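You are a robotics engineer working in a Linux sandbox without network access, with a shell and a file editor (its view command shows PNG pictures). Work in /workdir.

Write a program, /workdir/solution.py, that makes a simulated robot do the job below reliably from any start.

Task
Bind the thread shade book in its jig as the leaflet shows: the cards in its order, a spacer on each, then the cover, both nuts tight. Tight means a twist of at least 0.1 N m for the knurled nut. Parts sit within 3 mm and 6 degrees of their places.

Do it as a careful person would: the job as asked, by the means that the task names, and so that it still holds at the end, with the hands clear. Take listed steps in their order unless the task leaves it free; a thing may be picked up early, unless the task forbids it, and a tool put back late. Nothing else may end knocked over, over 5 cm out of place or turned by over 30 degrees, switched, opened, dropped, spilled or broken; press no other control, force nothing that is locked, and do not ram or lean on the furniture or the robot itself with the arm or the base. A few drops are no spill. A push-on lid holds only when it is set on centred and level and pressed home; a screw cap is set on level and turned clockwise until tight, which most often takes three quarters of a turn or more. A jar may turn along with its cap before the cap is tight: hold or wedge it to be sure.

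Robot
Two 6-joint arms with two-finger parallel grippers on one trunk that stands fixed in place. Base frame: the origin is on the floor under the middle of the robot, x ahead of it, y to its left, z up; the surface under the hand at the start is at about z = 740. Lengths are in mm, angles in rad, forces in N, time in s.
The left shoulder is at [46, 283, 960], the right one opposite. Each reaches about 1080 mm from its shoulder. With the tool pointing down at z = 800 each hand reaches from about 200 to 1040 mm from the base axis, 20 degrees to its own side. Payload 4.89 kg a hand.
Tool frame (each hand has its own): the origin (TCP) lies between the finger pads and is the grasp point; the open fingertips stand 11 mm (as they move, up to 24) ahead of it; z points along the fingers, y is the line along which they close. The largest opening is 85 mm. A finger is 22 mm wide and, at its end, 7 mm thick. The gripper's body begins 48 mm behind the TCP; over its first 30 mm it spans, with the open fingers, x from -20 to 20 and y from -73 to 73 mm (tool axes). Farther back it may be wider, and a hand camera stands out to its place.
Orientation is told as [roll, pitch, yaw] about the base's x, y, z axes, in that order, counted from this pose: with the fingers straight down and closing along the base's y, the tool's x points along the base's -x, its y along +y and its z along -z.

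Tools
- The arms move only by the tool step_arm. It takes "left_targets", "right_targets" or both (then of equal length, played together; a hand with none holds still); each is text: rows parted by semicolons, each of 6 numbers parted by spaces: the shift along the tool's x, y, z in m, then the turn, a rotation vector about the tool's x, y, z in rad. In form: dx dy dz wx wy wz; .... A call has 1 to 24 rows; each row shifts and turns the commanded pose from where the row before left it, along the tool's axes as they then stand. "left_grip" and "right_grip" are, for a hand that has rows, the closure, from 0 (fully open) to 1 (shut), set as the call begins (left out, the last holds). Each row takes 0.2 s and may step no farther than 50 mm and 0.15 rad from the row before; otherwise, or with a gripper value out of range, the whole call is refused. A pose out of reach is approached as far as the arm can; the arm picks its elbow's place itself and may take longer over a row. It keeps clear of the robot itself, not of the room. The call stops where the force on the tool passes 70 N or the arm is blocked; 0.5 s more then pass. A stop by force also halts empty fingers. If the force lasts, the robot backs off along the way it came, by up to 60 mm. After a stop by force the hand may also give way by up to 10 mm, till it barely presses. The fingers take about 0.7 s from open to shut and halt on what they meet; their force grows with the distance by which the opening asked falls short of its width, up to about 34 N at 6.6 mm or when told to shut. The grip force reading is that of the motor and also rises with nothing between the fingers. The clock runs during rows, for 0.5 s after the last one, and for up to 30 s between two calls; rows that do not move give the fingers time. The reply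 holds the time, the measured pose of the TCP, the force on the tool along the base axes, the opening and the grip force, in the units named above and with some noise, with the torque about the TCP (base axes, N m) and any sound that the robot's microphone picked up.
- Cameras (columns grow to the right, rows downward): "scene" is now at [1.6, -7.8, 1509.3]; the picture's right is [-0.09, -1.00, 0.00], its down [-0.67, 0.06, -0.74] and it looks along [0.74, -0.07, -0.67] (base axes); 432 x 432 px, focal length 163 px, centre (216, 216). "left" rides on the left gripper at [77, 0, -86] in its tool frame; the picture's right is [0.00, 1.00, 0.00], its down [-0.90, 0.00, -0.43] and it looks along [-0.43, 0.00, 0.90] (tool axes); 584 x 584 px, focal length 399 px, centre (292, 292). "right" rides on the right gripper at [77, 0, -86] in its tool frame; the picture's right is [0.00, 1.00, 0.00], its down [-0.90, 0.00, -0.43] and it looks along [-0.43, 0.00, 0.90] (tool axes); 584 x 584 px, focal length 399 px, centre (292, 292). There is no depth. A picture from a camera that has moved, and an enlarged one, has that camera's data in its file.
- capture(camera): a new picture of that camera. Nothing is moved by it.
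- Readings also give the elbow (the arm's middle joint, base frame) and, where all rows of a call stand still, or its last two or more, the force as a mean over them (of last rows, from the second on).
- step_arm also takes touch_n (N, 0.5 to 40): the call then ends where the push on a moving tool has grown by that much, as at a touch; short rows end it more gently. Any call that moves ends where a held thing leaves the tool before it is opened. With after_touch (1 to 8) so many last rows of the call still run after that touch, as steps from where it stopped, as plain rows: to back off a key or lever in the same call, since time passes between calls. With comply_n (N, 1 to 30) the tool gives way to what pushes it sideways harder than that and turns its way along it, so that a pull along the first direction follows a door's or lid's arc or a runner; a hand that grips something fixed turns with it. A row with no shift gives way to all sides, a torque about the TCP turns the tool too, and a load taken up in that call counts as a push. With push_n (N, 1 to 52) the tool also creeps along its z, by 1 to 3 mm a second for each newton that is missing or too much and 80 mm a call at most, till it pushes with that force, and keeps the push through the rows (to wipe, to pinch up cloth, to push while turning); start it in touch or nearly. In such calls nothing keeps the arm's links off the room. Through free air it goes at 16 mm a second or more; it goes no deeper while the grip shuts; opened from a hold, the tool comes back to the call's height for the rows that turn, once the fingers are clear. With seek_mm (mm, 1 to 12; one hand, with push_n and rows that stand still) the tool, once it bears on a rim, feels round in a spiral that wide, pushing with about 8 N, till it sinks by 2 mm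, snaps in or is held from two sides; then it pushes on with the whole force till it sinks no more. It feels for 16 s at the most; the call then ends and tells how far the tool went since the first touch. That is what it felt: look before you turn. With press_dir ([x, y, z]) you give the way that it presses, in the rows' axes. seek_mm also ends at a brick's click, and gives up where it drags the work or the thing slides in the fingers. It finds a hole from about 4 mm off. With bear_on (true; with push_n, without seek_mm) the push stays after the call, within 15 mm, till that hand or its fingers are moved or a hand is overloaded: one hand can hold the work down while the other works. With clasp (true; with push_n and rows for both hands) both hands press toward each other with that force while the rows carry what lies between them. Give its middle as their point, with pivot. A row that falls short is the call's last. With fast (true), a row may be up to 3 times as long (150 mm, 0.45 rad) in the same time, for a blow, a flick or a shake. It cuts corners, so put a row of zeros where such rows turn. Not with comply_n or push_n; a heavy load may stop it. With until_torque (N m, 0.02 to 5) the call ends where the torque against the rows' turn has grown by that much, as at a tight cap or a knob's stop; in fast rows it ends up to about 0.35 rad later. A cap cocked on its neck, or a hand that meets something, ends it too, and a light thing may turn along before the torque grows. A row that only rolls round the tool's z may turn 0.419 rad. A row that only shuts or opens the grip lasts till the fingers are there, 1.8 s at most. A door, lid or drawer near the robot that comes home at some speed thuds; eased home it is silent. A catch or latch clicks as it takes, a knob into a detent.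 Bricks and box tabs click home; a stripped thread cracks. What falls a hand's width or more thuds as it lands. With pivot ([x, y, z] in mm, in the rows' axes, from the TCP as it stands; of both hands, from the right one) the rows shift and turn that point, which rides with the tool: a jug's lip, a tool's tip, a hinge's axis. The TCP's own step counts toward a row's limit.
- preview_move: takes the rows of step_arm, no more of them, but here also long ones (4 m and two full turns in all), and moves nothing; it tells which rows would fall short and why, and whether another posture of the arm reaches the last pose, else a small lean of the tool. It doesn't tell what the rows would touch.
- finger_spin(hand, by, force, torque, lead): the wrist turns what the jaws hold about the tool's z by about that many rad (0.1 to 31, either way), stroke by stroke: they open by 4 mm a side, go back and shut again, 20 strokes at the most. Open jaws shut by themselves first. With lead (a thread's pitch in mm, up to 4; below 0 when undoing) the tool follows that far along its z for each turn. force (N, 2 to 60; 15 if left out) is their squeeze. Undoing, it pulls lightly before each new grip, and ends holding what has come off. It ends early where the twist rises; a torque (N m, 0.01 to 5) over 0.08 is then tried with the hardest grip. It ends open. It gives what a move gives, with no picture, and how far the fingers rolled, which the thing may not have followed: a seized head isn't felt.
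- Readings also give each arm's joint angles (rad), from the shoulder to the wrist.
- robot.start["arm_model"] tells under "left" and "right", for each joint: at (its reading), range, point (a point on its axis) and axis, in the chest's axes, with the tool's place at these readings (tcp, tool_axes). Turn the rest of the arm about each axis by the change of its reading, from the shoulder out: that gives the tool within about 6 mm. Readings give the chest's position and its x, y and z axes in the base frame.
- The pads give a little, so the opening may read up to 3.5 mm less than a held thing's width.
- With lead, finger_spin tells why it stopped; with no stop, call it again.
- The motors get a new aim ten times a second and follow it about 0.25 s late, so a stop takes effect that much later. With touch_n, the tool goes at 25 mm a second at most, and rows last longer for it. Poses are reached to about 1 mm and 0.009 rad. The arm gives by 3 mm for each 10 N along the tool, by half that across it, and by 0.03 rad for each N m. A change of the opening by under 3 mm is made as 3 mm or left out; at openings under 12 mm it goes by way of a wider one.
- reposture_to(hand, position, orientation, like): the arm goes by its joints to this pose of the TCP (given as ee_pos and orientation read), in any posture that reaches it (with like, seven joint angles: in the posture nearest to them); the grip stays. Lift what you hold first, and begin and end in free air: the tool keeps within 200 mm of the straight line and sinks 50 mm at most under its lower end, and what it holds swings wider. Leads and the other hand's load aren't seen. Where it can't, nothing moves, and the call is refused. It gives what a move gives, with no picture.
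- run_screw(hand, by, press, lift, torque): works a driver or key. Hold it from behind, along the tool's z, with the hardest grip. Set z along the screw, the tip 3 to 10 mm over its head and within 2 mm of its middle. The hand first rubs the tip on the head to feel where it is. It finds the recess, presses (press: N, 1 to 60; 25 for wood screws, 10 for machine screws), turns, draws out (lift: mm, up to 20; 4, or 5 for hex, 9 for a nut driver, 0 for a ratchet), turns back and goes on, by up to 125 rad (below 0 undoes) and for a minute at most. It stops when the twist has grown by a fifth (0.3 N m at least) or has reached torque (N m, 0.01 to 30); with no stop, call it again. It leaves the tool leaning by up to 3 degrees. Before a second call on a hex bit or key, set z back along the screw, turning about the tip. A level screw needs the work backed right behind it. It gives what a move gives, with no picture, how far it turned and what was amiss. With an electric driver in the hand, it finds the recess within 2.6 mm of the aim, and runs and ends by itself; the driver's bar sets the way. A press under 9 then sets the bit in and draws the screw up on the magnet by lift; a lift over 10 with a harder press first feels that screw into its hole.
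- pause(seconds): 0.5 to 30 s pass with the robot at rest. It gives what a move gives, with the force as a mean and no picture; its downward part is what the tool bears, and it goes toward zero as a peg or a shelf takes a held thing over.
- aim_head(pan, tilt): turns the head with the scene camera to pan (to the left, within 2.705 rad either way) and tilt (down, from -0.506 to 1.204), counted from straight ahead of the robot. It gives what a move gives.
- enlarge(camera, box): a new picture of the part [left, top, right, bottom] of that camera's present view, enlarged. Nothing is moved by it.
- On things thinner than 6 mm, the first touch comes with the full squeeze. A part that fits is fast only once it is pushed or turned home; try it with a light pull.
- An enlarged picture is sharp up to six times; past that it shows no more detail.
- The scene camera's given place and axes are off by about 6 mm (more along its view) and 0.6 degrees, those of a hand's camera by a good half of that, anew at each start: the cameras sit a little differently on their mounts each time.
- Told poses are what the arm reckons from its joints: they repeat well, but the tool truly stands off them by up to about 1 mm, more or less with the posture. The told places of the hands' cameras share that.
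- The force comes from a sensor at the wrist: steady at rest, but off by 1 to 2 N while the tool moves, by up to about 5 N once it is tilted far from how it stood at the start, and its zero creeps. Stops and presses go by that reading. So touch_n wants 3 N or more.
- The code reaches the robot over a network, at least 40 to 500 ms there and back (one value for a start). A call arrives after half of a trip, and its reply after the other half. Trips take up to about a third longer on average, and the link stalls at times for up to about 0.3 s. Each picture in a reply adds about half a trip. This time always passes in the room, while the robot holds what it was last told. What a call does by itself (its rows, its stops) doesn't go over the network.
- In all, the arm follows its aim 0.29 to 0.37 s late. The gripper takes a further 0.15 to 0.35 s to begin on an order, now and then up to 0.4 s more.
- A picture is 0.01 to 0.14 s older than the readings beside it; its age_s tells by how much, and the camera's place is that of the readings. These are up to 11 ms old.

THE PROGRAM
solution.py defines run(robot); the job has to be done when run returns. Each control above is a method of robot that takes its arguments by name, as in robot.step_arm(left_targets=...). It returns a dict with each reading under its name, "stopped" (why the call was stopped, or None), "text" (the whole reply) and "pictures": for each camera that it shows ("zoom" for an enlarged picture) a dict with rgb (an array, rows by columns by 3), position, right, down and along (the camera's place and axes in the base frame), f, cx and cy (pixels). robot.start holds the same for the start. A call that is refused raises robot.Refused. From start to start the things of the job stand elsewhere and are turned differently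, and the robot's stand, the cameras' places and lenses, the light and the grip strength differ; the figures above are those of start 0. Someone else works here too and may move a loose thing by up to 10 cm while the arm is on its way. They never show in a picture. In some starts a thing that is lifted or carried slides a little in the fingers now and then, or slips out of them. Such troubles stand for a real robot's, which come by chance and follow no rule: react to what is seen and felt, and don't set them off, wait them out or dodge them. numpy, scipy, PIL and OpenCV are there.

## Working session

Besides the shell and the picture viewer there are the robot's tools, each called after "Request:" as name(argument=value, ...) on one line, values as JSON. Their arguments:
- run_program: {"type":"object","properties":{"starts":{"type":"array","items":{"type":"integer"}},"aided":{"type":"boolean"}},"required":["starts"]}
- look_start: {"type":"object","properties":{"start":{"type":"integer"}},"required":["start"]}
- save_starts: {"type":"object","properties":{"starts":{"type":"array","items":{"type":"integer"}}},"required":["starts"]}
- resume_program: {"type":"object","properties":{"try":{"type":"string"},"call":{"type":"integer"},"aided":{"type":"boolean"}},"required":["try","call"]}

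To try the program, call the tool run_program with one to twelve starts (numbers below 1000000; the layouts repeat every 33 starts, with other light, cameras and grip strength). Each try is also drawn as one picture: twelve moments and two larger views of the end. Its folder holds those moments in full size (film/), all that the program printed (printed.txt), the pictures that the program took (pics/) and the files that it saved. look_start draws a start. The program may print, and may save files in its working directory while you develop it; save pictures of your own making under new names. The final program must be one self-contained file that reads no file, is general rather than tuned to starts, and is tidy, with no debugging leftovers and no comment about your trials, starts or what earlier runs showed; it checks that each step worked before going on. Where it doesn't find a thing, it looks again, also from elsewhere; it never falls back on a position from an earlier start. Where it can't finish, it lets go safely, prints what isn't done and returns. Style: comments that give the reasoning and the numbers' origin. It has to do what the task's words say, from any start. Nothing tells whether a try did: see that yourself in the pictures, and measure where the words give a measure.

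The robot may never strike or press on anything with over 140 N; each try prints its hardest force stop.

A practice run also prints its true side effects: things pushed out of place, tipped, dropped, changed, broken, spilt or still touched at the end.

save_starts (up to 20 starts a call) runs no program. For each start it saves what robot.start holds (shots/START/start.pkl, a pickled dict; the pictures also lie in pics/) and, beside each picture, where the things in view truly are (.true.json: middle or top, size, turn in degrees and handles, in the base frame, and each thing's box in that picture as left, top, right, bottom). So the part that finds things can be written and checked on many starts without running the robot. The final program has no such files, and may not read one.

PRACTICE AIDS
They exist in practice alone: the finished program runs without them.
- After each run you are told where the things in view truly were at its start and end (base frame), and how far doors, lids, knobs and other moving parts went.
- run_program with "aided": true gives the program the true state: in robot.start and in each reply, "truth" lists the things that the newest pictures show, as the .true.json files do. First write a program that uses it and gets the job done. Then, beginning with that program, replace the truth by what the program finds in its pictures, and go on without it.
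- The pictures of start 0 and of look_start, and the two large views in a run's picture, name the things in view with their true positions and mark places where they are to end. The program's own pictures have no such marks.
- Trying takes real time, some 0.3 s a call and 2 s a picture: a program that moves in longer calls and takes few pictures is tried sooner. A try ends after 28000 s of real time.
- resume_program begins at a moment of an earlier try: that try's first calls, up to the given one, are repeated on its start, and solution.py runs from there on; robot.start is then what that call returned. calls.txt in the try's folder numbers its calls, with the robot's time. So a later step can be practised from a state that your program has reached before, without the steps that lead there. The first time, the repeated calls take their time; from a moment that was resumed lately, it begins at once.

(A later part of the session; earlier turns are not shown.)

```bash
cd /workdir && cat src/6_job.py | head -430
```

```text
# ---- The job ----------------------------------------------------------------

# Survey points: y, and the side to which the hand leans. From 430 mm a view
# covers 315 mm away from that side and 55 toward it, up to the fingers, so each
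# 150 mm part shows whole in one of them.
STATIONS = {"left": ((260, 1), (440, 1), (380, -1)), "right": ((-130, -1), (-330, -1), (-280, 1))}
LEANS = np.radians([0, 10, 20, 28, 35])
HOVER = 60.0                # from this high over its grasp the camera sees a part whole
# How much a thing's pose is in doubt, along and about its own axes:
FLAT = np.array([3, 3, 0.7, 0.005, 0.005, 0.03])    # on the rails or the table
ASKEW = np.array([4, 4, 7, 0.08, 0.08, 0.05])       # anywhere else
SLIDE = np.array([0.7, 4, 2.5, 0.08, 0.04, 0.015])  # in the fingers
# A nut's grasps: the lean, and how far off the pads' middle the nut sits. An
# offset clears a wall beside the nut, or brings it to the pads' low corner.
NUT_GRASPS = ((0, 0), (0, 4), (0, -4), (0.2, 2.5), (0.38, 4.5), (0.55, 6), (0.65, 6.5))
NUT_GAP = 2 * NUT_RADIUS + 8
FINGER_ROOM = 14.0          # a 7 mm finger, opened by 4 mm, and 3 mm to spare


def grasp_on(kind, side, lean, depth):
    """The tool's pose in a part's frame: across its width, with the pads' low
    corners at a depth under it. It grips 10 mm off the middle, away from the
    camera, so that both holes stay in view and the pads pass between the rails."""
    axes = crosswise(side, lean)
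    tips = np.array([0, 10 * side, PAD * np.sin(lean) - depth])
    return Pose(tips - axes[:, 2] * tip_reach(SHAPES[kind].width), axes)


def hook_on(kind, lean):
    """The tool's pose in a part's frame with both fingertips 3 mm behind its
    far edge, leaning forward, and their opening. They stand between a card
    rest's rails (at 50 mm) or outside the spacer rest's (at 32 mm)."""
    width, thick, _ = SHAPES[kind]
    gap = OPEN if kind == "spacer" else 56.0
    axes = about("y", -lean) @ FINGERS_DOWN
    corner = np.array([width / 2 + 3 + (4 + thick) * np.tan(lean), 0, -4])
    return Pose(corner - axes @ (PAD, 0, tip_reach(gap)), axes), gap


def nut_grasp(lean=0, offset=0):
    """The tool's pose in a nut's frame, with the camera on the high side and
    the pads' low corners 2.5 mm over the nut's underside."""
    axes = about("y", lean) @ FINGERS_DOWN
    tips = np.array([-offset, 0, 2.5 + PAD * np.sin(lean)])
    return Pose(tips - axes[:, 2] * tip_reach(2 * NUT_RADIUS), axes)


def crowding(picture, jig, nut, points):
    """The share of some points round a nut under which the table isn't bare."""
    points = points * (1, 1, 0) + nut.p[2] * UP
    pixels = picture.project(points)
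    covered = picture.sample((1 - picture.classes["table"]) * picture.free, pixels)
    # The nut's own image is no obstacle; the jig's plate is almost table-grey.
    own = picture.on_plane(picture.project(nut @ (np.linspace(0, NUT_HEIGHT, 5)[:, None] * UP)), nut.p[2])
    covered[norm(points[:, None] - own).min(1) < NUT_RADIUS + 2.5] = 0
    if nut.p[2] < PLATE - 3:
        covered[(abs(jig.inv() @ points)[:, :2] < PLATE_HALF).all(1)] = 1
    return covered.mean()


def pad_room(kind):
    """How high over a part's seat the pads stay: clear of the layer below, or
    of the threads beside a spacer."""
    return 0.5 + (THREADS_TOP - CARD.thick) * (kind == "spacer")


def pad_corners(gap):
    return dots((-PAD, PAD), (-gap / 2, gap / 2), tip_reach(gap))


def locate(picture, kind, guess, tries):
    """A loose part's pose near a guess, or None. It most likely lies flat on
    the rails or the table; failing that, its height and tilt are fitted too."""
    for z in sorted((RAILS, TABLE), key=lambda z: abs(z - guess.p[2])):
        found = measure(picture, kind, level(picture.on_plane(picture.project(guess.p), z), guess.yaw), FLAT, tries)
        if found.share > 0.82 and shows_colour(picture, kind, found.pose):
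            return found._replace(pose=level(found.pose.p, found.pose.yaw).at_height(z))
    found = measure(picture, kind, guess, ASKEW, 2 * tries)
    return found if found.share > 0.75 and shows_colour(picture, kind, found.pose) else None


def sightings(picture, kind):
    """The things of a kind in a picture, as (merit, pose): found by their
    colours and confirmed by their edges."""
    if kind == "nut":       # the nuts printed on the leaflet reach a likeness of 0.8
        return [(score, pose) for score, pose in detect(picture, kind, TABLE) if score > 0.87]
    found = []
    for score, guess in detect(picture, kind, RAILS - 3):
        result = locate(picture, kind, guess, 2) if score > 0.35 else None
        if result:
            half_turn = kind == "spacer" and abs(result.pose.yaw) > np.pi / 2       # it has no front
            found.append((score + result.share, result.pose @ level((0, 0, 0), np.pi * half_turn)))
    return found


def twist_of(reply):
    """The twist (N m) at which a spin ended; 0 if it didn't end by one."""
    reason = reply["stopped"] or ""
    slip = re.search(r"about ([\d.]+) N m", reason)
    return float(slip[1]) if slip else np.inf if "torque asked for" in reason else 0


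class Binder:
    """Does the job, and keeps what has been seen and done so far."""

    def __init__(self, robot):
        self.robot = robot
        self.arms = [Arm(robot, "left"), Arm(robot, "right")]
        self.working = None     # the one arm that isn't parked
        self.jig = {}           # the jig's pose as each arm reckons it
        self.places = {}        # for each kind, the poses of the loose things
        self.needed = {**dict.fromkeys(SHAPES, 1), "spacer": len(COLOURS), "nut": 2}
        self.height = BOARD_THICK   # of the stack, over the plate
        self.plate = {}         # the plate's height as each arm's fingertips feel it

    def use(self, arm):
        """Only one arm at a time is over the work."""
        if self.working not in (None, arm):
            self.working.park()
        self.working = arm

    # -- Looking --

    def views(self):
        """Pictures from all survey points, the working arm's first."""
        for arm in sorted(self.arms, key=lambda arm: arm is not self.working):
            self.use(arm)
            for y, side in STATIONS[arm.side]:
                arm.travel(arm.view_of(np.array([860, y, TABLE]), 430, side), gap=OPEN)
                yield arm.picture()

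    def leaflet_views(self):
        """Pictures of the leaflet: through the head, then through each hand."""
        self.robot.aim_head(pan=0.0, tilt=0.55)
        whole = Picture(self.robot.capture(camera="scene")["pictures"]["scene"])

        def enlarged(middle, half):
            pixel, half = whole.project(middle), half * whole.f / norm(middle - whole.camera.p)
            box = np.clip(np.r_[pixel - half, pixel + half], 0, len(whole.rgb))
            reply = self.robot.enlarge(camera="scene", box=[int(edge) for edge in box])
            return Picture(reply["pictures"]["zoom"], whole.white)

        behind = np.array([1180, 0, TABLE + 130])
        leaflet = find_leaflet(enlarged(behind, 650))
        if leaflet is not None:
            behind = leaflet.p
            yield enlarged(behind, 270)
        for arm in self.arms:
            self.use(arm)
            arm.travel(arm.aimed_at(behind, 560, about("y", -0.9) @ crosswise(arm.sign, 0.44)), gap=OPEN)
            yield arm.picture()

    def read_leaflet(self):
        for picture in self.leaflet_views():
            leaflet = find_leaflet(picture)
            order = leaflet and card_order(picture, leaflet)
            if order:
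                return order
        raise Unfinished("the leaflet could not be read")

    def find_jig(self):
        for picture in self.views():
            for score, pose in detect(picture, "jig", PLATE):
                if score > 0.75:
                    # Board and plate look alike after half a turn; the posts don't.
                    both = [measure(picture, "jig", pose @ level((0, 0, 0), turn), FLAT * (1, 1, 4, 6, 6, 1), 0)
                            for turn in (0, np.pi)]
                    pose = max(both, key=lambda result: result.share).pose
                    return level(pose.p, pose.yaw).at_height(PLATE)
        raise Unfinished("the jig was not found")

    def calibrate(self, arm, jig):
        """Finds the camera's true place on the hand, which is told only to
        several mm, and the jig's pose. Views that differ by a roll of the hand
        tell the two apart; the last view is taken in the working posture."""
        self.use(arm)
        poses = []
        for roll in (1, 0, -1):
            for slant in np.arange(0, 0.8, 0.05):
                axes = (about("z", arm.heading(jig.p)) @ about("y", -slant) @ FINGERS_DOWN
                        @ about("z", roll * arm.sign * np.pi / 2))
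                pose = Pose(jig.p - 125 * axes[:, 2], axes)
                if arm.reaches(pose):
                    break
            poses.append(pose)
        seat = jig @ Pose((HOLE_X, 0, POST_HEIGHT + 25))
        grasps = [seat @ grasp_on("spacer", arm.sign, lean, 0) for lean in LEANS]
        poses.append(next((pose for pose in grasps if arm.reaches(pose)), poses[0]))
        pictures = []
        for pose in poses:
            arm.travel(pose, gap=OPEN)
            pictures.append(arm.picture())

        # The colours give a first estimate, near enough for the edges to take over.
        doubt = np.r_[10, 10, 0.4, 0.002, 0.002, 0.05, 4, 4, 6, 0.01, 0.01, 0.01]
        corners = dots((-29, 29), (-HALF_LENGTH, HALF_LENGTH), BOARD_THICK)
        shown = [picture.project(climb(picture, "jig", jig, (8, 8, 5, 0, 0, 0.03))[0] @ corners)
                 for picture in pictures]

        def cost(steps):
            pose, change = jig.nudged((steps * doubt)[:6]), (steps * doubt)[6:]
            misses = [picture.project(pose @ corners, picture.camera.nudged(change)) - pixels
                      for picture, pixels in zip(pictures, shown)]
            return np.r_[np.ravel(misses) / 3, steps]

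        start = least_squares(cost, np.zeros(12), loss="soft_l1").x
        result = fit(pictures, "jig", jig, doubt, start, reach=4)
        if result.share < 0.7:
            return False
        arm.correction = arm.correction @ result.correction
        pictures[-1].camera = pictures[-1].camera @ result.correction
        self.jig[arm] = level(result.pose.p, result.pose.yaw)
        self.sight_posts(arm, pictures[-1])
        self.plate[arm] = self.feel_top(arm) - BOARD_THICK
        return True

    def sight_posts(self, arm, picture, which="posts"):
        """Updates the jig's pose from the posts' tips. What the arm reckons is
        off by up to 1 mm with its posture, so this is done near the one in
        which it threads."""
        result = fit([picture], which, self.jig[arm], np.array([0.5, 0.5, 0.2, 0, 0, 0.005]), reach=1.5)
        if result.share > 0.85:
            self.jig[arm] = result.pose

    def survey(self, kinds):
        """Finds the loose things of these kinds anew: the likeliest sightings,
        as many as are still needed, leaving out what is on the posts."""
        found = {kind: [] for kind in kinds}
        for picture in self.views():
            for kind in kinds:
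                found[kind] += sightings(picture, kind)
        for kind in kinds:
            places = [self.seat(self.working, kind) if kind in SHAPES else self.jig[self.working]]
            for _, pose in sorted(found[kind], key=lambda item: -item[0]):
                if all(norm((pose.p - other.p)[:2]) > 12 for other in places):
                    places.append(pose)
            self.places[kind] = places[1:1 + self.needed[kind]]

    def next_place(self, kind):
        if not self.places.get(kind):
            self.survey([kind])
        if not self.places[kind]:
            raise Unfinished(f"no {kind} was found")
        return min(self.places[kind], key=lambda pose: pose.p[0]) if kind == "spacer" else self.places[kind][0]

    def confirm(self, arm, kind, place, hover, gap):
        """Measures a part from over it. None if it isn't there any more."""
        self.use(arm)
        arm.travel(hover, gap=gap)
        found = locate(arm.picture(), kind, place, 5)
        self.places[kind] = [found.pose if other is place else other for other in self.places[kind]] if found else []
        return found and found.pose

    # -- Cards, spacers and cover --

    def seat(self, arm, kind):
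        """Where the next part belongs."""
        return self.jig[arm] @ Pose((HOLE_X - SHAPES[kind].hole_x, 0, self.height))

    def arms_for(self, place):
        """Both arms, the one on the place's side of the jig first."""
        return sorted(self.arms, key=lambda arm: arm.sign * (self.jig[arm].p[1] - place.p[1]))

    def plan(self, kind, place, leans=LEANS):
        """The arm and the most upright grasp that reach both part and jig."""
        # The top layers must pass the posts' shoulders before the pads land on the stack.
        depth = np.clip(SHOULDER - 1.2 - self.height - pad_room(kind), 1, 4)
        for arm, lean in product(self.arms_for(place), leans):
            grasp = grasp_on(kind, arm.sign, lean, depth)
            pick, put = place @ grasp, self.seat(arm, kind) @ grasp
            if arm.reaches(pick, pick.raised(HOVER), put, put.raised(HOVER)):
                return arm, grasp
        return None

    def draw_nearer(self, kind, place, by):
        """Slides a part along its rails toward the robot, after any part that
        would leave no room for a finger."""
        for other_kind in SHAPES:
            for other in self.places.get(other_kind, []):
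                x, y, _ = place.inv() @ other.p
                room = -x - (SHAPES[kind].width + SHAPES[other_kind].width) / 2
                if other is not place and x < 0 and abs(y) < 100 and room - by < FINGER_ROOM - 1:
                    return self.draw_nearer(other_kind, other, by + FINGER_ROOM - room)
        arm = self.arms_for(place)[0]
        for lean in np.radians([15, 20, 25, 30, 35]):
            hook, gap = hook_on(kind, lean)
            if arm.reaches(place @ hook, (place @ hook).raised(HOVER)):
                break
        place = self.confirm(arm, kind, place, (place @ hook).raised(HOVER), gap)
        if place is None:
            return
        if not arm.move(place @ hook, step=15, touch_n=6):
            arm.move(place @ Pose((-by - 3, 0, 0)) @ hook, step=15, touch_n=10)
            arm.move(arm.aim.shifted(3 * place.R[:, 0]))
        drawn = place @ Pose((min(0, (place.inv() @ arm.pose @ hook.inv()).p[0]), 0, 0))
        self.places[kind] = [drawn if other is place else other for other in self.places[kind]]
        arm.move(arm.aim.raised(HOVER))

    def pick(self, kind):
        """Takes the next part of a kind. Returns the arm, the part's pose in
        its tool frame and where it lay, or None if only a step toward that was done."""
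        place = self.next_place(kind)
        if not self.plan(kind, place):
            by = next((by for by in range(5, 160, 5) if self.plan(kind, place @ Pose((4 - by, 0, 0)))), None)
            if by is None:
                raise Unfinished(f"the {kind} is out of reach")
            self.draw_nearer(kind, place, by)
            return None
        arm, grasp = self.plan(kind, place)
        width = SHAPES[kind].width
        seen = self.confirm(arm, kind, place, (place @ grasp).raised(HOVER), width + 8)
        if seen is None or not arm.reaches(seen @ grasp, limit=EASY_SPAN + 4):
            return None
        arm.move((seen @ grasp).raised(12))
        # On a bare top the fingers touch down early; they need room to swing out as they shut.
        if arm.move(seen @ grasp, step=5, touch_n=5):
            arm.move(arm.aim.raised(0.3 + tip_reach(width) - tip_reach(width + 8)))
        if (seen.inv() @ arm.pose @ pad_corners(width))[:, 2].min() < SHAPES[kind].thick - 0.5:
            arm.grip(0)
            if abs(arm.gap - width) < 3.5:
                self.places[kind].remove(seen)
                hold = arm.pose.inv() @ seen
                return arm, hold.shifted((0, -hold.p[1], 0)), seen      # the fingers centre it
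            arm.grip(width + 8)
        arm.move(arm.aim.raised(HOVER))
        return None

    def held(self, arm, kind, hold):
        """The held part's pose in the tool frame, measured anew."""
        return arm.pose.inv() @ measure(arm.picture(), kind, arm.pose @ hold, SLIDE).pose

    def thread(self, arm, kind, hold):
        """Brings the held part's holes over the posts and lowers it to just
        over its seat. False if the part is lost or won't go on."""
        seat, (width, _, hole_x) = self.seat(arm, kind), SHAPES[kind]
        tips, shoulder = self.jig[arm].p[2] + POST_HEIGHT, self.jig[arm].p[2] + SHOULDER

        def tool_for(z):
            return seat.at_height(z) @ hold.inv()

        def hole_heights():
            return (arm.pose @ hold @ dots([hole_x], (-HOLE_Y, HOLE_Y), 0))[:, 2]

        if arm.travel(tool_for(tips + 14), clear=tool_for(tips + 14).p[2], step=30):
            return False
        for _ in range(4):
            hold = self.held(arm, kind, hold)
            if arm.gap < width - 4 or arm.place(tool_for(tips + 3)):
                return False
            depth = -(hold.inv() @ pad_corners(width))[:, 2].min()
            low = seat.p[2] + max(depth + pad_room(kind), 1)
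            arm.move(arm.aim.raised(low - tips - 3), step=5, touch_n=5)
            hold = self.held(arm, kind, hold)
            # A hole that missed its post has stayed up on the tip.
            if hole_heights().max() < tips - 4:
                break
            if arm.move(arm.aim.raised(tips + 12 - hole_heights().min()), step=10):
                return False
        else:
            return False
        # The holes have only 0.8 mm of play on the shafts, about what the arm
        # errs by. One that has caught on a shoulder comes off it in a small circle.
        for radius in (0.7, 1.1, 1.5):
            z = hole_heights().max()
            if z < max(shoulder - 1.5, low + 0.7):
                break
            arm.circle(tool_for(z), radius, min(2.5, z - low))
            arm.move(tool_for(low), step=5, touch_n=5)
        return arm.gap > width - 4

    def feel_top(self, arm, expected=np.inf):
        """The height of the stack's spine, felt with the shut fingers midway
        between the posts. A part that lies higher than expected has caught on
        a shoulder or on one of the jig's corners; rubbed round, it drops off."""
        middle = self.jig[arm] @ Pose((HOLE_X, 0, POST_HEIGHT + 3))
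        for lean in LEANS:
            axes = crosswise(arm.sign, lean)
            low_corner = (-PAD * (lean > 0), 0, tip_reach(0))
            over = middle @ Pose(-axes @ low_corner, axes)
            if arm.reaches(over):
                break
        arm.travel(over, clear=over.p[2], gap=0)
        arm.move(over.raised(self.height + 5 - POST_HEIGHT), step=5, touch_n=4)
        for radius in (1.2, 2, 3, None):
            arm.press(POST_HEIGHT)
            top = (arm.pose @ pad_corners(0))[:, 2].min()
            if top < expected + 0.8 or not radius:
                break
            arm.circle(over.at_height(arm.aim.p[2]), radius, 1.5)
        arm.move(over)
        return top

    def seated(self, arm, kind, view):
        """Whether the part lies flat on the stack, by touch and then by sight
        from a tool pose. One that lies askew there is the next to be picked."""
        top = self.plate[arm] + self.height + SHAPES[kind].thick
        felt = self.feel_top(arm, top) - top
        arm.travel(view, clear=0, gap=OPEN)
        picture = arm.picture()
        self.sight_posts(arm, picture)
        seat = self.seat(arm, kind)
        if abs(felt) < 1.1 and measure(picture, kind, seat, FLAT * (0.2, 0.2, 1, 1, 1, 0.3), 6).share > 0.6:
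            return True
        found = felt > -1.1 and locate(picture, kind, seat.raised(felt), 12)
        self.places[kind] = [found.pose] if found else []
        return False

    def put_back(self, arm, kind, hold, place):
        """Lays a held part down where it came from, to be gripped anew."""
        tool = place @ self.held(arm, kind, hold).inv()
        arm.travel(tool.raised(15), step=30)
        arm.move(tool.raised(-3), step=5, touch_n=4)
        self.places[kind].append(place)

    def add(self, kind):
        """Puts the next part on the stack."""
        width = SHAPES[kind].width
        for _ in range(14):
            taken = self.pick(kind)
            if taken is None:
                continue
            arm, hold, place = taken
            refused = not self.thread(arm, kind, hold) and arm.gap > width - 4
            if refused:
                self.put_back(arm, kind, hold, place)
            arm.grip(width + 8)
            arm.move(arm.aim.raised(10), arm.aim.at_height(max(arm.aim.p[2] + 10, CLEAR - 25)), step=25)
            if refused:
                continue
            # Even a part that slipped from the fingers may have dropped into place.
```

```bash
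cd /workdir && cat src/6_job.py | tail -n +431
```

```text
            if self.seated(arm, kind, (self.seat(arm, kind) @ hold.inv()).at_height(CLEAR - 10)):
                self.height += SHAPES[kind].thick
                self.needed[kind] -= 1
                return
        raise Unfinished(f"the {kind} could not be put on the posts")

    # -- Nuts --

    def tip(self, arm, post):
        """A nut's pose on a post's tip, turned so that the hand stands as it
        does with the cards."""
        return self.jig[arm] @ level((HOLE_X, TIPS[post][0] * HOLE_Y, POST_HEIGHT), arm.sign * np.pi / 2)

    def tool_at_tip(self, arm, post, hold):
        """The tool's pose that brings a held nut onto a post's tip, turned
        further where only then it leans the way the arm must reach."""
        poses = [self.tip(arm, post) @ level((0, 0, 0), arm.sign * turn) @ hold.inv() for turn in (0, 0.4, 0.8)]
        return min(poses, key=lambda pose: max(arm.span(pose.at_height(CLEAR)), EASY_SPAN))

    def plan_nut(self, picture, place, post):
        """The arm, the nut's frame and the grasp that reach both nut and post
        and leave the fingers the most room."""
        options = []
        for arm, (lean, offset) in product(self.arms, NUT_GRASPS):
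            grasp = nut_grasp(lean, offset)
            if not arm.reaches(self.tool_at_tip(arm, post, grasp.inv()).at_height(CLEAR)):
                continue
            # Fingers, as far up as a rest is high; then the gripper's body and the camera.
            fingers = dots(np.linspace(-13, 13 + 16 * np.tan(lean), 8) - offset, (-24, -18, -12, 12, 18, 24), 0)
            hand = grasp @ np.r_[dots((-30, 30), (-75, -40, 40, 75), -60), dots((70, 100), (-25, 25), -86)]
            for yaw in np.radians(np.arange(0, 360, 10)):
                nut = level(place.p, self.jig[arm].yaw + yaw)
                if arm.reaches(nut @ grasp, (nut @ grasp).at_height(CLEAR)):
                    cost = (30 * crowding(picture, self.jig[arm], nut, nut @ fingers)
                            + 0.15 * crowding(picture, self.jig[arm], nut, nut @ hand)
                            + lean + 0.02 * abs(offset) + 0.05 * (arm is not self.working)
                            + 0.01 * abs(arm.twist(nut @ grasp) - arm.sign * np.pi / 2))
                    options.append((cost, arm, nut, grasp))
        if not options:
            raise Unfinished("a nut is out of reach")
        return min(options, key=lambda option: option[0])[1:]

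    def pick_nut(self, post):
        """Takes the next nut. Returns the arm and the nut's pose in its tool
        frame, or None."""
        place = self.next_place("nut")
        self.places["nut"].remove(place)
        arm = self.arms_for(place)[0]
        self.use(arm)
        arm.travel(arm.view_of(place.p, 220), gap=OPEN)
        picture = arm.picture()
        found = measure(picture, "nut", place, FLAT * (1, 1, 0.3, 0, 0, 0), 6)
        if found.share > 0.7 and shows_colour(picture, "nut", found.pose):
            arm, nut, grasp = self.plan_nut(picture, found.pose, post)
            self.use(arm)
            arm.travel((nut @ grasp).at_height(CLEAR - 15), gap=NUT_GAP)
            if not arm.move(nut @ grasp, step=5, touch_n=5):
                arm.grip(0)
                if abs(arm.gap - 2 * NUT_RADIUS) < 3:
                    hold = arm.pose.inv() @ nut
                    return arm, hold.shifted((0, -hold.p[1], 0))
                arm.grip(NUT_GAP)
            arm.move(arm.aim.raised(HOVER))
        self.places["nut"] = []
        return None

    def set_nut(self, arm, hold, post):
        """Sets the held nut on a post. False if it is lost, has slid in the
        fingers, or doesn't find the post."""
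        over = self.tool_at_tip(arm, post, hold)
        # From here the camera sees the tip past the nut.
        if arm.travel((over @ hold @ Pose((8, 0, 18)) @ hold.inv()), step=30):
            return False
        picture = arm.picture()
        self.sight_posts(arm, picture, post)
        found = measure(picture, "nut", arm.pose @ hold, np.array([1.5, 0.6, 0.4, 0, 0, 0]), 6)
        if found.share < 0.7 or norm(found.pose.p - (arm.pose @ hold).p) > 2.5:
            return False
        hold, tip = arm.pose.inv() @ found.pose, self.tip(arm, post).p
        over = over.shifted(tip - (over @ hold).p)
        if arm.place(over.raised(3), 0.25):
            return False
        # The bore takes the tip from about 1 mm off; circles under a light push find it from farther.
        for radius in (0.8, 1.6, 2.4, None):
            arm.press(NUT_ENTRY + 5, step=1.5)
            if (arm.pose @ hold).p[2] < tip[2] - NUT_ENTRY + 0.5:
                return arm.gap > NUT_RADIUS
            if radius:
                arm.circle(over.at_height(arm.aim.p[2]), radius, 0.5)
        return False

    def rest_nut(self, arm, hold, post):
        """Stands the held nut on the cover, where it can be gripped anew, upright."""
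        place = self.jig[arm] @ Pose((0, 0, self.height))
        tool = self.tool_at_tip(arm, post, hold)
        tool = tool.shifted(place.p - (tool @ hold).p)
        arm.travel(tool.raised(15), step=30)
        arm.press(20)
        self.places["nut"].insert(0, place)

    def nut_height(self, arm, post, expected):
        """How high over the cover a nut stands on a post; None if none shows there."""
        cover, picture = self.jig[arm].p[2] + self.height, arm.picture()
        found = measure(picture, "nut", self.tip(arm, post).at_height(cover + expected),
                        np.array([0.6, 0.6, 2, 0, 0, 0]), 6)
        on_post = norm((found.pose.p - self.tip(arm, post).p)[:2]) < 3 and shows_colour(picture, "nut", found.pose)
        return found.pose.p[2] - cover if found.share > 0.6 and on_post else None

    def tighten(self, post, height):
        """Spins down the nut that stands this high over the cover, till it lies
        on the cover and bears the twist. False if no nut is on the post."""
        def grip_at(arm, height):
            return self.tip(arm, post).at_height(self.jig[arm].p[2] + self.height + height) @ nut_grasp()

        arm = min(self.arms, key=lambda arm: max(arm.span(grip_at(arm, 25)), EASY_SPAN) - (arm is self.working))
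        self.use(arm)
        arm.travel(grip_at(arm, height + 18), clear=CLEAR - 15, gap=NUT_GAP)
        if self.nut_height(arm, post, height) is None:
            return False
        arm.move(grip_at(arm, height), step=5, touch_n=5)
        for _ in range(8):
            # Once the nut should be down, fingers that roll on without a stop are slipping.
            torque = TIGHT if height > -PITCH else LEAST_TIGHT
            reply = self.robot.finger_spin(hand=arm.side, by=16 if height > 0 else 4, lead=PITCH, torque=torque)
            arm.take(reply)
            height -= reply["fingers rolled"] * PITCH / (2 * np.pi)
            if twist_of(reply) >= LEAST_TIGHT:
                arm.move(arm.aim.raised(18), step=9)
                height = self.nut_height(arm, post, 0)
                if height is not None and height < 3:
                    return True
                break
            # The hand drifts a little with each stroke.
            arm.place(Pose(grip_at(arm, max(height, 0)).p, about("z", arm.pose.yaw) @ FINGERS_DOWN), 0.5)
        raise Unfinished(f"the nut on the {post} is not tight on the cover")

    def fasten(self, post):
        """Puts a nut on a post and tightens it."""
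        for _ in range(8):
            taken = self.pick_nut(post)
            if taken is None:
                continue
            arm, hold = taken
            # A hand that leans far hides the post behind the nut.
            on_post = hold.tilt > np.pi - 0.3 and self.set_nut(arm, hold, post)
            if not on_post and arm.gap > NUT_RADIUS:
                self.rest_nut(arm, hold, post)
            arm.grip(NUT_GAP)
            arm.move(arm.aim.raised(20), step=10)
            if on_post and self.tighten(post, POST_HEIGHT - NUT_ENTRY - self.height):
                self.needed["nut"] -= 1
                return
        raise Unfinished(f"no nut could be set on the {post}")

    def bind(self):
        for arm in self.arms:
            arm.park()
        order = self.read_leaflet()
        jig = self.find_jig()
        for arm in self.arms:
            if not (self.calibrate(arm, jig) or self.calibrate(arm, jig)):
                raise Unfinished(f"the {arm.side} camera could not be calibrated on the jig")
        self.survey([*SHAPES, "nut"])
        for colour in order:
            self.add(colour)
            self.add("spacer")
        self.add("cover")
        for post in ("left post", "right post"):
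            self.fasten(post)
        # The second nut presses the stack down further, which may ease the first.
        if not self.tighten("left post", 0):
            raise Unfinished("the first nut is no longer on its post")


def run(robot):
    binder = Binder(robot)
    try:
        binder.bind()
    except Unfinished as reason:
        print(f"Not done: {reason}.")
    for arm in binder.arms:
        arm.park()
```

```bash
cd /workdir && cat src/2_pic.py src/3_find.py src/4_fit.py src/5_leaflet.py; cat dev/build.sh; cat dev/trace.py
```

```text
# ---- Pictures ---------------------------------------------------------------

def told_pose(shot):
    axes = np.array([shot["right"], shot["down"], shot["along"]]).T
    return Pose(shot["position"], Rotation.from_matrix(axes).as_matrix())


def gripper_boxes(gap):
    """Corners, in the tool frame, of boxes that enclose what the hand camera
    sees of its own gripper: the body, and a finger and its links on each side."""
    inner, tip = gap / 2, tip_reach(gap)
    boxes = [product((-30, 30), (-45, 45), (-75, -60.5))]
    for side in (1, -1):
        boxes.append([*product((-PAD, PAD), (side * inner, side * (inner + 7)), [tip]),
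                      *product((-PAD, PAD), (side * inner, side * (inner + 15)), [tip - 39])])
        boxes.append([*product((-15, 15), (side * (inner + 1), side * (inner + 27)), [tip - 33]),
                      *product((-20, 20), (side * inner, side * (inner + 27)), [tip - 50]),
                      *product((-20, 20), (side * min(inner, 5), side * 73), [-70])])
        boxes.append([*product((-6, 6), (side * (inner + 20), side * (inner + 32)), [tip - 38]),
                      *product((-6, 6), (side * 30, side * 75), [-60, -35])])
    return [np.array(list(box), float) for box in boxes]


def ramp(values, zero, one):
    return np.clip((values - zero) / (one - zero), 0, 1)


class Picture:
    """A camera's picture with its geometry and its colour classes."""

    def __init__(self, shot, white=None, correction=Pose(), tool=None, gap=None):
        self.rgb = shot["rgb"].astype(np.float32)
        self.f = shot["f"]
        self.centre = np.array([shot["cx"], shot["cy"]]) - 0.5
        self.camera = told_pose(shot) @ correction
        self.tool, self.gap = tool, gap
        self.white = self._table_colour() if white is None else white

    def project(self, points, camera=None):
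        camera = camera or self.camera
        local = (points - camera.p) @ camera.R
        return local[..., :2] / np.maximum(local[..., 2:], 1) * self.f + self.centre

    def on_plane(self, pixels, z):
        """Where the rays of these pixels meet the height z."""
        flat = (np.asarray(pixels, float) - self.centre) / self.f
        rays = np.concatenate([flat, np.ones_like(flat[..., :1])], -1) @ self.camera.R.T
        return self.camera.p + rays * (z - self.camera.p[2]) / np.minimum(rays[..., 2:], -1e-3)

    @staticmethod
    def sample(image, pixels):
        """The image's values at an array of pixels; zero outside it."""
        count = pixels.size // 2
        grid = np.zeros((count // 256 + 1, 256, 2), np.float32)     # remap wants short rows
        grid.reshape(-1, 2)[:count] = np.clip(pixels, -9, 9999).reshape(-1, 2)
        values = cv2.remap(image, grid, None, cv2.INTER_LINEAR).reshape(-1, *image.shape[2:])
        return values[:count].reshape(pixels.shape[:-1] + image.shape[2:])

    @cached_property
    def free(self):
        """1 where the view is clear of the own gripper and the picture's rim."""
        hidden = np.ones(self.rgb.shape[:2], np.uint8)
        hidden[2:-2, 2:-2] = 0
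        if self.tool:
            for box in gripper_boxes(self.gap):
                corners = np.clip(self.project(self.tool @ box), -5000, 5000)
                cv2.fillConvexPoly(hidden, cv2.convexHull(np.int32(np.round(corners))), 1)
        return 1 - cv2.dilate(hidden, np.ones((5, 5))).astype(np.float32)

    def sees(self, points):
        return self.sample(self.free, self.project(points)) > 0.9

    def _table_colour(self):
        """The grey table fills most of the work area, so the median there
        gives the camera's colour cast."""
        grid = np.stack(np.meshgrid(np.arange(680, 1080, 5), np.arange(-700, 700, 5), [TABLE]), -1)[:, :, 0]
        colours = self.sample(self.rgb, self.project(grid))[self.sees(grid)] + 1
        cast = np.median(colours / colours.mean(1, keepdims=True), axis=0)
        return (cast * np.median(colours.mean(1))).astype(np.float32)

    @cached_property
    def classes(self):
        """For each kind of surface, how well (0 to 1) each pixel's colour fits
        it. Shadows change the brightness a lot, so hue and saturation decide."""
        balanced = (cv2.GaussianBlur(self.rgb, (0, 0), 1.0) + 3) / (self.white + 3)
        hue, saturation, value = cv2.split(cv2.cvtColor(balanced, cv2.COLOR_RGB2HSV))

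        def near(degrees, within):
            return ramp(abs((hue - degrees + 180) % 360 - 180), within + 6, within)

        vivid = ramp(saturation, 0.13, 0.23)
        return {"red": near(350, 15) * vivid,
                "yellow": near(44, 10) * ramp(saturation, 0.27, 0.38),
                "green": near(128, 30) * vivid,
                "blue": near(222, 16) * vivid,
                "purple": near(272, 18) * vivid,
                "pale": (near(50, 20) * ramp(saturation, 0.04, 0.07) * ramp(saturation, 0.26, 0.2)
                         * ramp(value, 0.3, 0.5)),
                "dark": ramp(value, 0.8, 0.55),
                "table": ramp(saturation, 0.09, 0.05) * ramp(value, 0.3, 0.45)}
# ---- Finding things by their colours ----------------------------------------

def card_template(colour):
    blocks = np.r_[-72, np.arange(-47.5, 48, 19), 72]
    return [(colour, True, dots((-26, 0), blocks, 4)),
            (colour, False, np.r_[dots([-33], blocks[::2], 4), dots((-22, -4), [-79], 4)]),
            (colour, False, np.r_[dots([8], blocks[1::2], 4), dots((-22, -4), [79], 4)]),
            ("pale", True, dots((14, 26), (-72, -60, -30, 0, 30, 60, 72), 2))]


# For each thing, groups of points in its frame that do or don't show a class.
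# They lie 3 to 4 mm inside or outside its edges.
LENGTHWISE = np.linspace(-72, 72, 8)
ROUND_BOARD = np.r_[dots((-33, 33), LENGTHWISE[1::2], 3), dots((-20, 0, 20), (-79, 79), 3)]
TEMPLATES = {
    **{colour: card_template(colour) for colour in COLOURS},
    "cover": [("blue", True, np.r_[dots((-26.5, 14, 26), LENGTHWISE, 3), dots((-10, 5), (-72, 72), 3)]),
              ("blue", False, ROUND_BOARD),
              ("red", True, ring(4.5, 3, 8) + (-1.5, 51, 0))],      # the stitched flower
    "spacer": [("pale", True, dots((-5.5, 5.5), LENGTHWISE, 3)),
               ("pale", False, dots([-11.5], LENGTHWISE, 3)),
               ("pale", False, dots([11.5], LENGTHWISE, 3)),
               ("pale", False, dots((-4, 4), (-79, 79), 3))],
    "nut": [("yellow", True, ring(5.5, NUT_HEIGHT, 8)),
            ("yellow", False, ring(14, NUT_HEIGHT / 2)),
            ("yellow", False, ring(21, NUT_HEIGHT / 2)),
            ("blue", False, ring(15, NUT_HEIGHT / 2))],     # not one on the cover, or a printed one
    "jig": [("blue", True, dots((-26, 0, 10), LENGTHWISE, 3)),
            ("blue", False, ROUND_BOARD),
            ("pale", True, np.r_[dots((-44, 44), LENGTHWISE, 0), dots((-30, 30), (-92, 92), 0)])],
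}


def likeness(picture, kind, places, turns):
    """How well (0 to 1) the picture shows the thing at each of many poses.
    Hidden points count as half right."""
    total = 1
    for name, shown, points in TEMPLATES[kind]:
        pixels = picture.project(points @ turns.transpose(0, 2, 1) + places[:, None])
        seen = picture.sample(picture.free, pixels)
        hits = picture.sample(picture.classes[name], pixels)
        total = total * (seen * (hits if shown else 1 - hits) + (1 - seen) / 2).mean(1)
    return total


def shows_colour(picture, kind, pose):
    """Whether the visible part of a thing at a pose has its main colour."""
    name, _, points = TEMPLATES[kind][0]
    seen = (pose @ points)[picture.sees(pose @ points)]
    return len(seen) > 2 and picture.sample(picture.classes[name], picture.project(seen)).mean() > 0.4


def climb(picture, kind, pose, spread):
    """The best-fitting pose near a guess, and its likeness. Random poses are
    drawn round the best tenth so far; spread is given along the thing's axes."""
    random = np.random.default_rng(0)
    middle, spread = np.zeros(6), np.array(spread, float)
    for _ in range(6):
        steps = middle + spread * random.normal(size=(400, 6))
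        scores = likeness(picture, kind, pose @ steps[:, :3], pose.R @ turn_of(steps[:, 3:]))
        best = np.argsort(scores)[-40:]
        middle, spread = steps[best].mean(0), 1.2 * steps[best].std(0)
    return pose.nudged(middle), scores[best].mean()


def detect(picture, kind, z):
    """The things of a kind that lie about level at height z: (likeness, pose),
    the best first."""
    name, _, points = TEMPLATES[kind][0]
    centre = points.mean(0)
    spots = dots(np.arange(600, 1130, 4), np.arange(-720, 720, 4), z + centre[2])
    pixels = picture.project(spots)
    spots = spots[picture.sample(picture.classes[name] * picture.free, pixels) > 0.5]
    if not len(spots):
        return []
    turn = {"nut": 0.1, "spacer": np.pi}.get(kind, 2 * np.pi)
    yaws = np.arange(-turn / 2, turn / 2, 0.12)
    scores = np.array([likeness(picture, kind, spots - R @ centre, np.tile(R, (len(spots), 1, 1)))
                       for R in about("z", yaws[:, None])])
    yaws, scores = yaws[scores.argmax(0)], scores.max(0)
    found = []
    while scores.max() > 0.3:
        best = scores.argmax()
        guess = level(spots[best], yaws[best]) @ Pose(-centre)
        pose, score = climb(picture, kind, guess, (3, 3, 0, 0, 0, 0) if kind == "nut" else (3, 4, 6, 0, 0, 0.05))
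        found.append((score, pose))
        reach = (15, 15) if kind == "nut" else (12, 110) if kind == "spacer" else (45, 110)
        scores[(abs(guess.inv() @ spots - centre)[:, :2] < reach).all(1)] = 0
    return sorted(found, key=lambda item: -item[0])


# ---- Measuring things by their edges ----------------------------------------
# A thing's walls are rows of x, y, the outward direction (two numbers), bottom,
# top and a flag for the walls of holes.

def wall(start, end, count, bottom, top):
    """A straight wall with the material on its left."""
    start, end = np.array(start, float), np.array(end, float)
    along = unit(end - start)
    points = start + ((np.arange(count) + 0.5) / count)[:, None] * (end - start)
    return np.c_[points, np.tile([along[1], -along[0], bottom, top, 0], (count, 1))]


def round_wall(x, y, radius, count, top):
    """A round wall; with a radius below zero, that of a hole."""
    out = ring(1, 0, count)[:, :2]
    return np.c_[(x, y) + radius * out, out, np.tile([0, top, radius < 0], (count, 1))]


def part_walls(kind):
    width, thick, hole_x = SHAPES[kind]
    x, y = width / 2, HALF_LENGTH - 0.15
    bare = THREADS_X + 3 if kind in COLOURS else 1.5 - x    # where the bare ends begin
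    walls = [wall((x, 2 - y), (x, y - 2), 20, 0, thick),
             wall((x - 1.5, y), (bare, y), 8, 0, thick), wall((bare, -y), (x - 1.5, -y), 8, 0, thick),
             *(round_wall(hole_x, end, -HOLE_RADIUS, 20, thick) for end in (-HOLE_Y, HOLE_Y))]
    if kind not in COLOURS:
        return np.vstack(walls + [wall((-x, y - 2), (-x, 2 - y), 20, 0, thick)])
    for middle in np.arange(-66.5, 67, 19):
        low, high = middle - 8.15, middle + 8.15
        walls += [wall((THREADS_X, low), (THREADS_X, high), 2, thick, THREADS_TOP),
                  wall((-x, high), (-x, low), 2, 0, THREADS_TOP),
                  wall((0, high), (-x, high), 1, thick, THREADS_TOP),
                  wall((-x, low), (0, low), 1, thick, THREADS_TOP)]
    return np.vstack(walls)


WALLS = {
    **{kind: part_walls(kind) for kind in SHAPES},
    "nut": round_wall(0, 0, NUT_RADIUS, 32, NUT_HEIGHT),
    # The back board's long sides, and its ends between the jig's corner brackets.
    "jig": np.vstack([wall((29 * s, -56 * s), (29 * s, 56 * s), 20, 1.7, 3.9) for s in (1, -1)]
                     + [wall((10 * s, 74.8 * s), (-10 * s, 74.8 * s), 8, 1.7, 3.9) for s in (1, -1)]),
}
TIPS = {"posts": (-1, 1), "right post": (-1,), "left post": (1,)}      # the signs of their y


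def post_outline(eye, bottom, ends=(-1, 1)):
    """The posts' flanks from a height up, and the far side of their tips,
    which are chamfered down to a radius of 1.5 mm over the last 2 mm."""
    points, along = [], []
    for foot in dots([HOLE_X], HOLE_Y * np.array(ends), 0):
        sight = (foot - eye) * (1, 1, 0) / (eye[2] - POST_HEIGHT)
        for angle in np.linspace(-np.pi / 2, np.pi / 2, 9):
            out = about("z", angle) @ unit(sight)
            rims = [POST_RADIUS * out + (POST_HEIGHT - 2) * UP, 1.5 * out + POST_HEIGHT * UP]
            points.append(foot + max(rims, key=lambda rim: rim @ out + rim[2] * (sight @ out)))
            along.append(np.cross(UP, out))
        for side, z in product((1, -1), np.linspace(bottom, POST_HEIGHT - 3, 6)):
            points.append(foot + side * POST_RADIUS * unit(np.cross(UP, sight)) + z * UP)
            along.append(UP)
    return np.array(points), np.array(along), np.ones(len(points), bool)


def outline(kind, eye):
    """Points on a thing's outline as seen from an eye in its frame, the
    outline's direction there, and whether they belong to a hole or post.

    A wall that faces the eye ends at its bottom edge, any other at its top
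    edge. Where much of a facing wall shows, its two edges are easily mixed up,
    so it is left out.
    """
    if kind in TIPS:
        return post_outline(eye, POST_HEIGHT - 6, TIPS[kind])
    x, y, out_x, out_y, bottom, top, key = WALLS[kind].T
    shown = ((eye[0] - x) * out_x + (eye[1] - y) * out_y) / max(eye[2], 1) * (top - bottom)
    lines = np.c_[x, y, np.where(shown > 0, bottom, top)], np.c_[-out_y, out_x, 0 * x], key > 0
    if kind == "jig":
        return [np.concatenate(pair) for pair in zip(lines, post_outline(eye, 8))]
    return [line[shown < 0.6] for line in lines]


def find_edges(picture, points, along, reach):
    """Looks up to reach mm to either side of outline points for the picture's
    edge. Returns its pixels, its normals, and where one was found."""
    pixels = picture.project(points)
    tangent = unit(picture.project(points + 0.1 * along) - pixels)
    normal = tangent[:, ::-1] * (1, -1)
    reach = np.clip(reach * picture.f / norm(points - picture.camera.p), 1.5, 20)[:, None]
    offsets = np.arange(-reach.max() - 3, reach.max() + 3, 0.5)
    lines = pixels[:, None] + offsets[:, None] * normal[:, None]
    profile = sum(picture.sample(picture.rgb, lines + k * tangent[:, None]) for k in (-1, 0, 1)) / 3
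    slope = 2 * norm(gaussian_filter1d(profile, 1.5, axis=1, order=1))      # grey levels a pixel
    peak = (slope >= np.roll(slope, 1, 1)) & (slope >= np.roll(slope, -1, 1)) & (slope > 2.5)
    merit = (peak * np.sqrt(slope) * np.exp(-(offsets / reach) ** 2) * (abs(offsets) <= reach)
             * (picture.sample(picture.free, lines) > 0.9))
    best, rows = merit.argmax(1).clip(1, len(offsets) - 2), np.arange(len(points))
    before, at, after = (slope[rows, best + k] for k in (-1, 0, 1))
    offset = offsets[best] + 0.25 * (before - after) / np.minimum(before - 2 * at + after, -1e-6)
    return pixels + offset[:, None] * normal, normal, merit[rows, best] > 0


Fit = namedtuple("Fit", "pose share correction")


def fit(pictures, kind, guess, doubt, start=None, reach=3.0):
    """Fits a thing's outline to the edges in pictures of one camera.

    doubt is the guess's standard deviation along and about its own axes; with
    six more numbers, the camera's place on its mount is fitted too. The share
    tells how much of the visible outline lies within a pixel of an edge; holes
    or posts make up half of it.
    """
    steps = np.zeros(len(doubt)) if start is None else start    # in units of doubt

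    def state(steps):
        change = np.r_[steps * doubt, np.zeros(12 - len(doubt))]
        return guess.nudged(change[:6]), Pose().nudged(change[6:])

    def misses(steps):
        pose, correction = state(steps)
        return np.concatenate([((picture.project(pose @ points, picture.camera @ correction) - edge)
                                * normal).sum(1) for picture, points, edge, normal in matches])

    def cost(steps):
        miss = misses(steps)
        return np.r_[np.sign(miss) * np.sqrt(np.log1p((miss / soft) ** 2)) * soft / 0.3, steps]

    for reach in np.geomspace(reach, 0.7, 5):
        pose, correction = state(steps)
        matches, keys, visible = [], [], []
        for picture in pictures:
            seen = copy(picture)
            seen.camera = picture.camera @ correction
            points, along, key = outline(kind, pose.inv() @ seen.camera.p)
            edge, normal, found = find_edges(seen, pose @ points, along @ pose.R.T, reach)
            matches.append((picture, points[found], edge[found], normal[found]))
            keys += list(key[found])
            visible += list(key[seen.sees(pose @ points) | found])
        soft = reach        # misses over this many pixels count less and less
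        steps = least_squares(cost, steps, max_nfev=6).x
    met = np.array(keys, bool)[abs(misses(steps)) < 1]
    shares = [(met == flag).sum() / max(visible.count(flag), 8) for flag in set(key)]
    pose, correction = state(steps)
    return Fit(pose, np.mean(shares), correction)


def measure(picture, kind, guess, doubt, tries=25):
    """The best fit round a guess. It starts from the guess, then from where
    the colours put the thing, then at random, till one explains the edges."""
    doubt, random = np.array(doubt), np.random.default_rng(0)
    best = fit([picture], kind, guess, doubt, reach=2)
    for attempt in range(tries):
        if best.share > 0.88:
            break
        start = random.normal(size=6)
        if attempt == 0:
            step = guess.inv() @ climb(picture, kind, guess, 1.5 * doubt)[0]
            start = np.r_[step.p, vector_of(step.R)] / np.maximum(doubt, 1e-6)
        best = max(best, fit([picture], kind, guess, doubt, start), key=lambda result: result.share)
    return best


# ---- The leaflet ------------------------------------------------------------
# Its frame lies in the middle of the sheet, with x into it. Places on it are
# those of a rectified picture: mm to the right of the middle, and up from the
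# lower edge.

def on_sheet(places):
    right, up = np.array(places, float).T
    return np.c_[0 * up, -right, up - 150]


# The big dark drawings (the book from above and aslant, the back board, the
# cover), and bare paper round them.
TEMPLATES["leaflet"] = [
    ("dark", True, on_sheet([*product((19, 70, 130, 186), (18, 50)), (19, 75), (100, 75), (186, 75)])),
    ("dark", True, on_sheet([(-158, 62), (-146, 78), (-100, 60), (-47, 54), (-192, 219), (-186, 228),
                             (-122, 204), (-118, 212), (17, 148), (23, 156), (77, 136), (84, 142)])),
    ("dark", False, on_sheet([*product((6, 198), (18, 35, 50, 75)), *product((120, 150, 180), [87])])),
    ("dark", False, on_sheet([(-176, 50), (-150, 24), (-90, 80), (-30, 45), (-188, 205), (-155, 234),
                              (-140, 194), (-110, 228), (45, 163), (75, 156)])),
]


def find_leaflet(picture):
    """The leaflet's pose, or None. It stands behind the work, faces the robot
    and leans back by 30 degrees."""
    places = np.array(list(product((1130, 1190, 1250), np.arange(-500, 500, 8), TABLE + np.arange(60, 200, 8))))
    guesses = []
    for yaw in np.arange(-0.48, 0.5, 0.12):
        axes = about("z", yaw) @ about("y", np.pi / 6)
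        scores = likeness(picture, "leaflet", places, np.tile(axes, (len(places), 1, 1)))
        guesses.append((scores.max(), Pose(places[scores.argmax()], axes)))
    pose = max(guesses, key=lambda item: item[0])[1]
    for _ in range(2):
        pose, score = climb(picture, "leaflet", pose, (25, 4, 4, 0.03, 0.02, 0.04))
    return pose if score > 0.6 else None


def card_order(picture, leaflet):
    """The cards' colours in the leaflet's steps 2 to 6, or None if unclear.
    The steps stand four to a row. Each draws its new card over the faded stack,
    so a band along the upper of its two rows of threads is read."""
    band = (np.linspace((-90, 236), (-60, 229), 12) + np.linspace((0, -7), (0, 7), 8)[:, None]).reshape(-1, 2)
    order = []
    for step in range(1, 6):
        pixels = picture.project(leaflet @ on_sheet(band + (102.7 * (step % 4 - 1), -88 * (step // 4))))
        shares = sorted((picture.sample(picture.classes[colour], pixels).mean(), colour) for colour in COLOURS)
        if shares[-1][0] > max(0.15, 1.5 * shares[-2][0]):
            order.append(shares[-1][1])
    return order if sorted(order) == sorted(COLOURS) else None


cd /workdir; if [ "$1" = final ]; then cat src/*.py > solution.py; else cat src/*.py dev/trace.py $1 > solution.py; fi; python3 -m py_compile solution.py && wc -l solution.py


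# ======== development tracing (not part of the final program) ========
import pickle as _pk
_LOG=open('trace.txt','w'); _PICS=[]; _CLOCK=[0]; _N=[0]
np.set_printoptions(precision=1,suppress=True,linewidth=250)
def _s(v):
    if isinstance(v,Pose): return f"<{v.p[0]:.1f},{v.p[1]:.1f},{v.p[2]:.1f} y{v.yaw:.3f} t{v.tilt:.3f}>"
    if isinstance(v,Fit): return f"{_s(v.pose)} sh {v.share:.2f}"
    if isinstance(v,Arm): return v.side[0].upper()
    if isinstance(v,Picture): return f"pic{getattr(v,'n','')}"
    if isinstance(v,(tuple,list)): return '('+','.join(_s(x) for x in v)+')'
    if isinstance(v,dict): return '{'+' '.join(f'{_s(k)}:{_s(x)}' for k,x in v.items())+'}'
    if isinstance(v,(float,np.floating)): return f"{v:.2f}"
    return str(v)
def _log(*a): print(f"[{_N[0]} {_CLOCK[0]:.0f}]",*[_s(x) for x in a],file=_LOG,flush=True)
def _wrap(cls,name):
    f=getattr(cls,name)
    def g(self,*a,**k):
        _log('>',name,*a); r=f(self,*a,**k); _log('<',name,r,*([self.places] if name=='survey' else [self.jig,a[0].correction.p] if name=='calibrate' else [])); return r
    setattr(cls,name,g)
for _n in [n for n,f in vars(Binder).items() if callable(f) and n not in('__init__','use','views','leaflet_views','seat','arms_for','plan','next_place','bind','tip','tool_at_tip','held','sight_posts')]: _wrap(Binder,_n)
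_measure=measure
def measure(picture,kind,guess,doubt,*a,**k):
    r=_measure(picture,kind,guess,doubt,*a,**k); d=guess.inv()@r.pose
    if r.share>.75 or doubt[2]<8: _log('  measure',picture,kind,r,'d',d.p,np.round(vector_of(d.R)*1e3))
    if hasattr(picture,'fits'): picture.fits.append((kind,(guess.p,guess.R),np.array(doubt),(r.pose.p,r.pose.R),r.share))
    return r
_sight=Binder.sight_posts
def _sp(self,arm,p,*a):
    j=self.jig[arm]; _sight(self,arm,p,*a); _log('  sight',arm,p,self.jig[arm],'same' if j is self.jig[arm] else '')
Binder.sight_posts=_sp
_move=Arm.move
def _mv(self,*a,**k):
    r=_move(self,*a,**k)
    if r=='fell short': _log('  SHORT',self,a[-1],self.pose,self.span(a[-1]),self.reply['text'][:200].replace(chr(10),' '))
    return r
Arm.move=_mv
_picture=Arm.picture
def _pic(self):
    p=_picture(self); p.n=_N[0]; p.fits=[]
    _PICS.append(dict(n=p.n,side=self.side,f=p.f,c=p.centre,cam=(p.camera.p,p.camera.R),tool=(p.tool.p,p.tool.R),gap=p.gap,white=p.white,fits=p.fits)); return p
Arm.picture=_pic
class _Robot:
    def __init__(s,r):
        s.r=r; s.start=r.start; s.Refused=r.Refused
        if len(r.start.get('pictures',{}))<3:
            s.start=dict(r.start); s.start['pictures']={h:r.capture(camera=h)['pictures'][h] for h in('left','right')}
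    def __getattr__(s,n):
        f=getattr(s.r,n)
        def g(**k):
            _N[0]+=1; r=f(**k); _CLOCK[0]=r.get('clock',_CLOCK[0])
            h=k.get('hand') or ('left' if 'left_targets' in k else 'right')
            if n not in('capture','enlarge','aim_head'):
                if r['stopped'] or n!='step_arm' or 'touch_n' in k or 'push_n' in k or 'sound' in r['text'] or k.get(h+'_grip')==1:
                    _log('  ',n,h[0],r[h+'_ee_pos'],'F',r[h+'_force'],'gap',r[h+'_finger_gap'],'STOP '+r['stopped'][:75] if r['stopped'] else '',*[l[:150] for l in r['text'].split('\n') if 'sound' in l or 'heard' in l])
                if n!='step_arm' or 'push_n' in k: _log('      ',{a:b for a,b in k.items() if 'targets' not in a},[l[:400] for l in r['text'].split('\n') if not l.startswith(('left_','right_','clock','chest','head'))])
            return r
        return g
_run=run
def run(robot):
    try: _run(_Robot(robot))
    finally: _pk.dump(_PICS,open('pics.pkl','wb')); _log('end')
```

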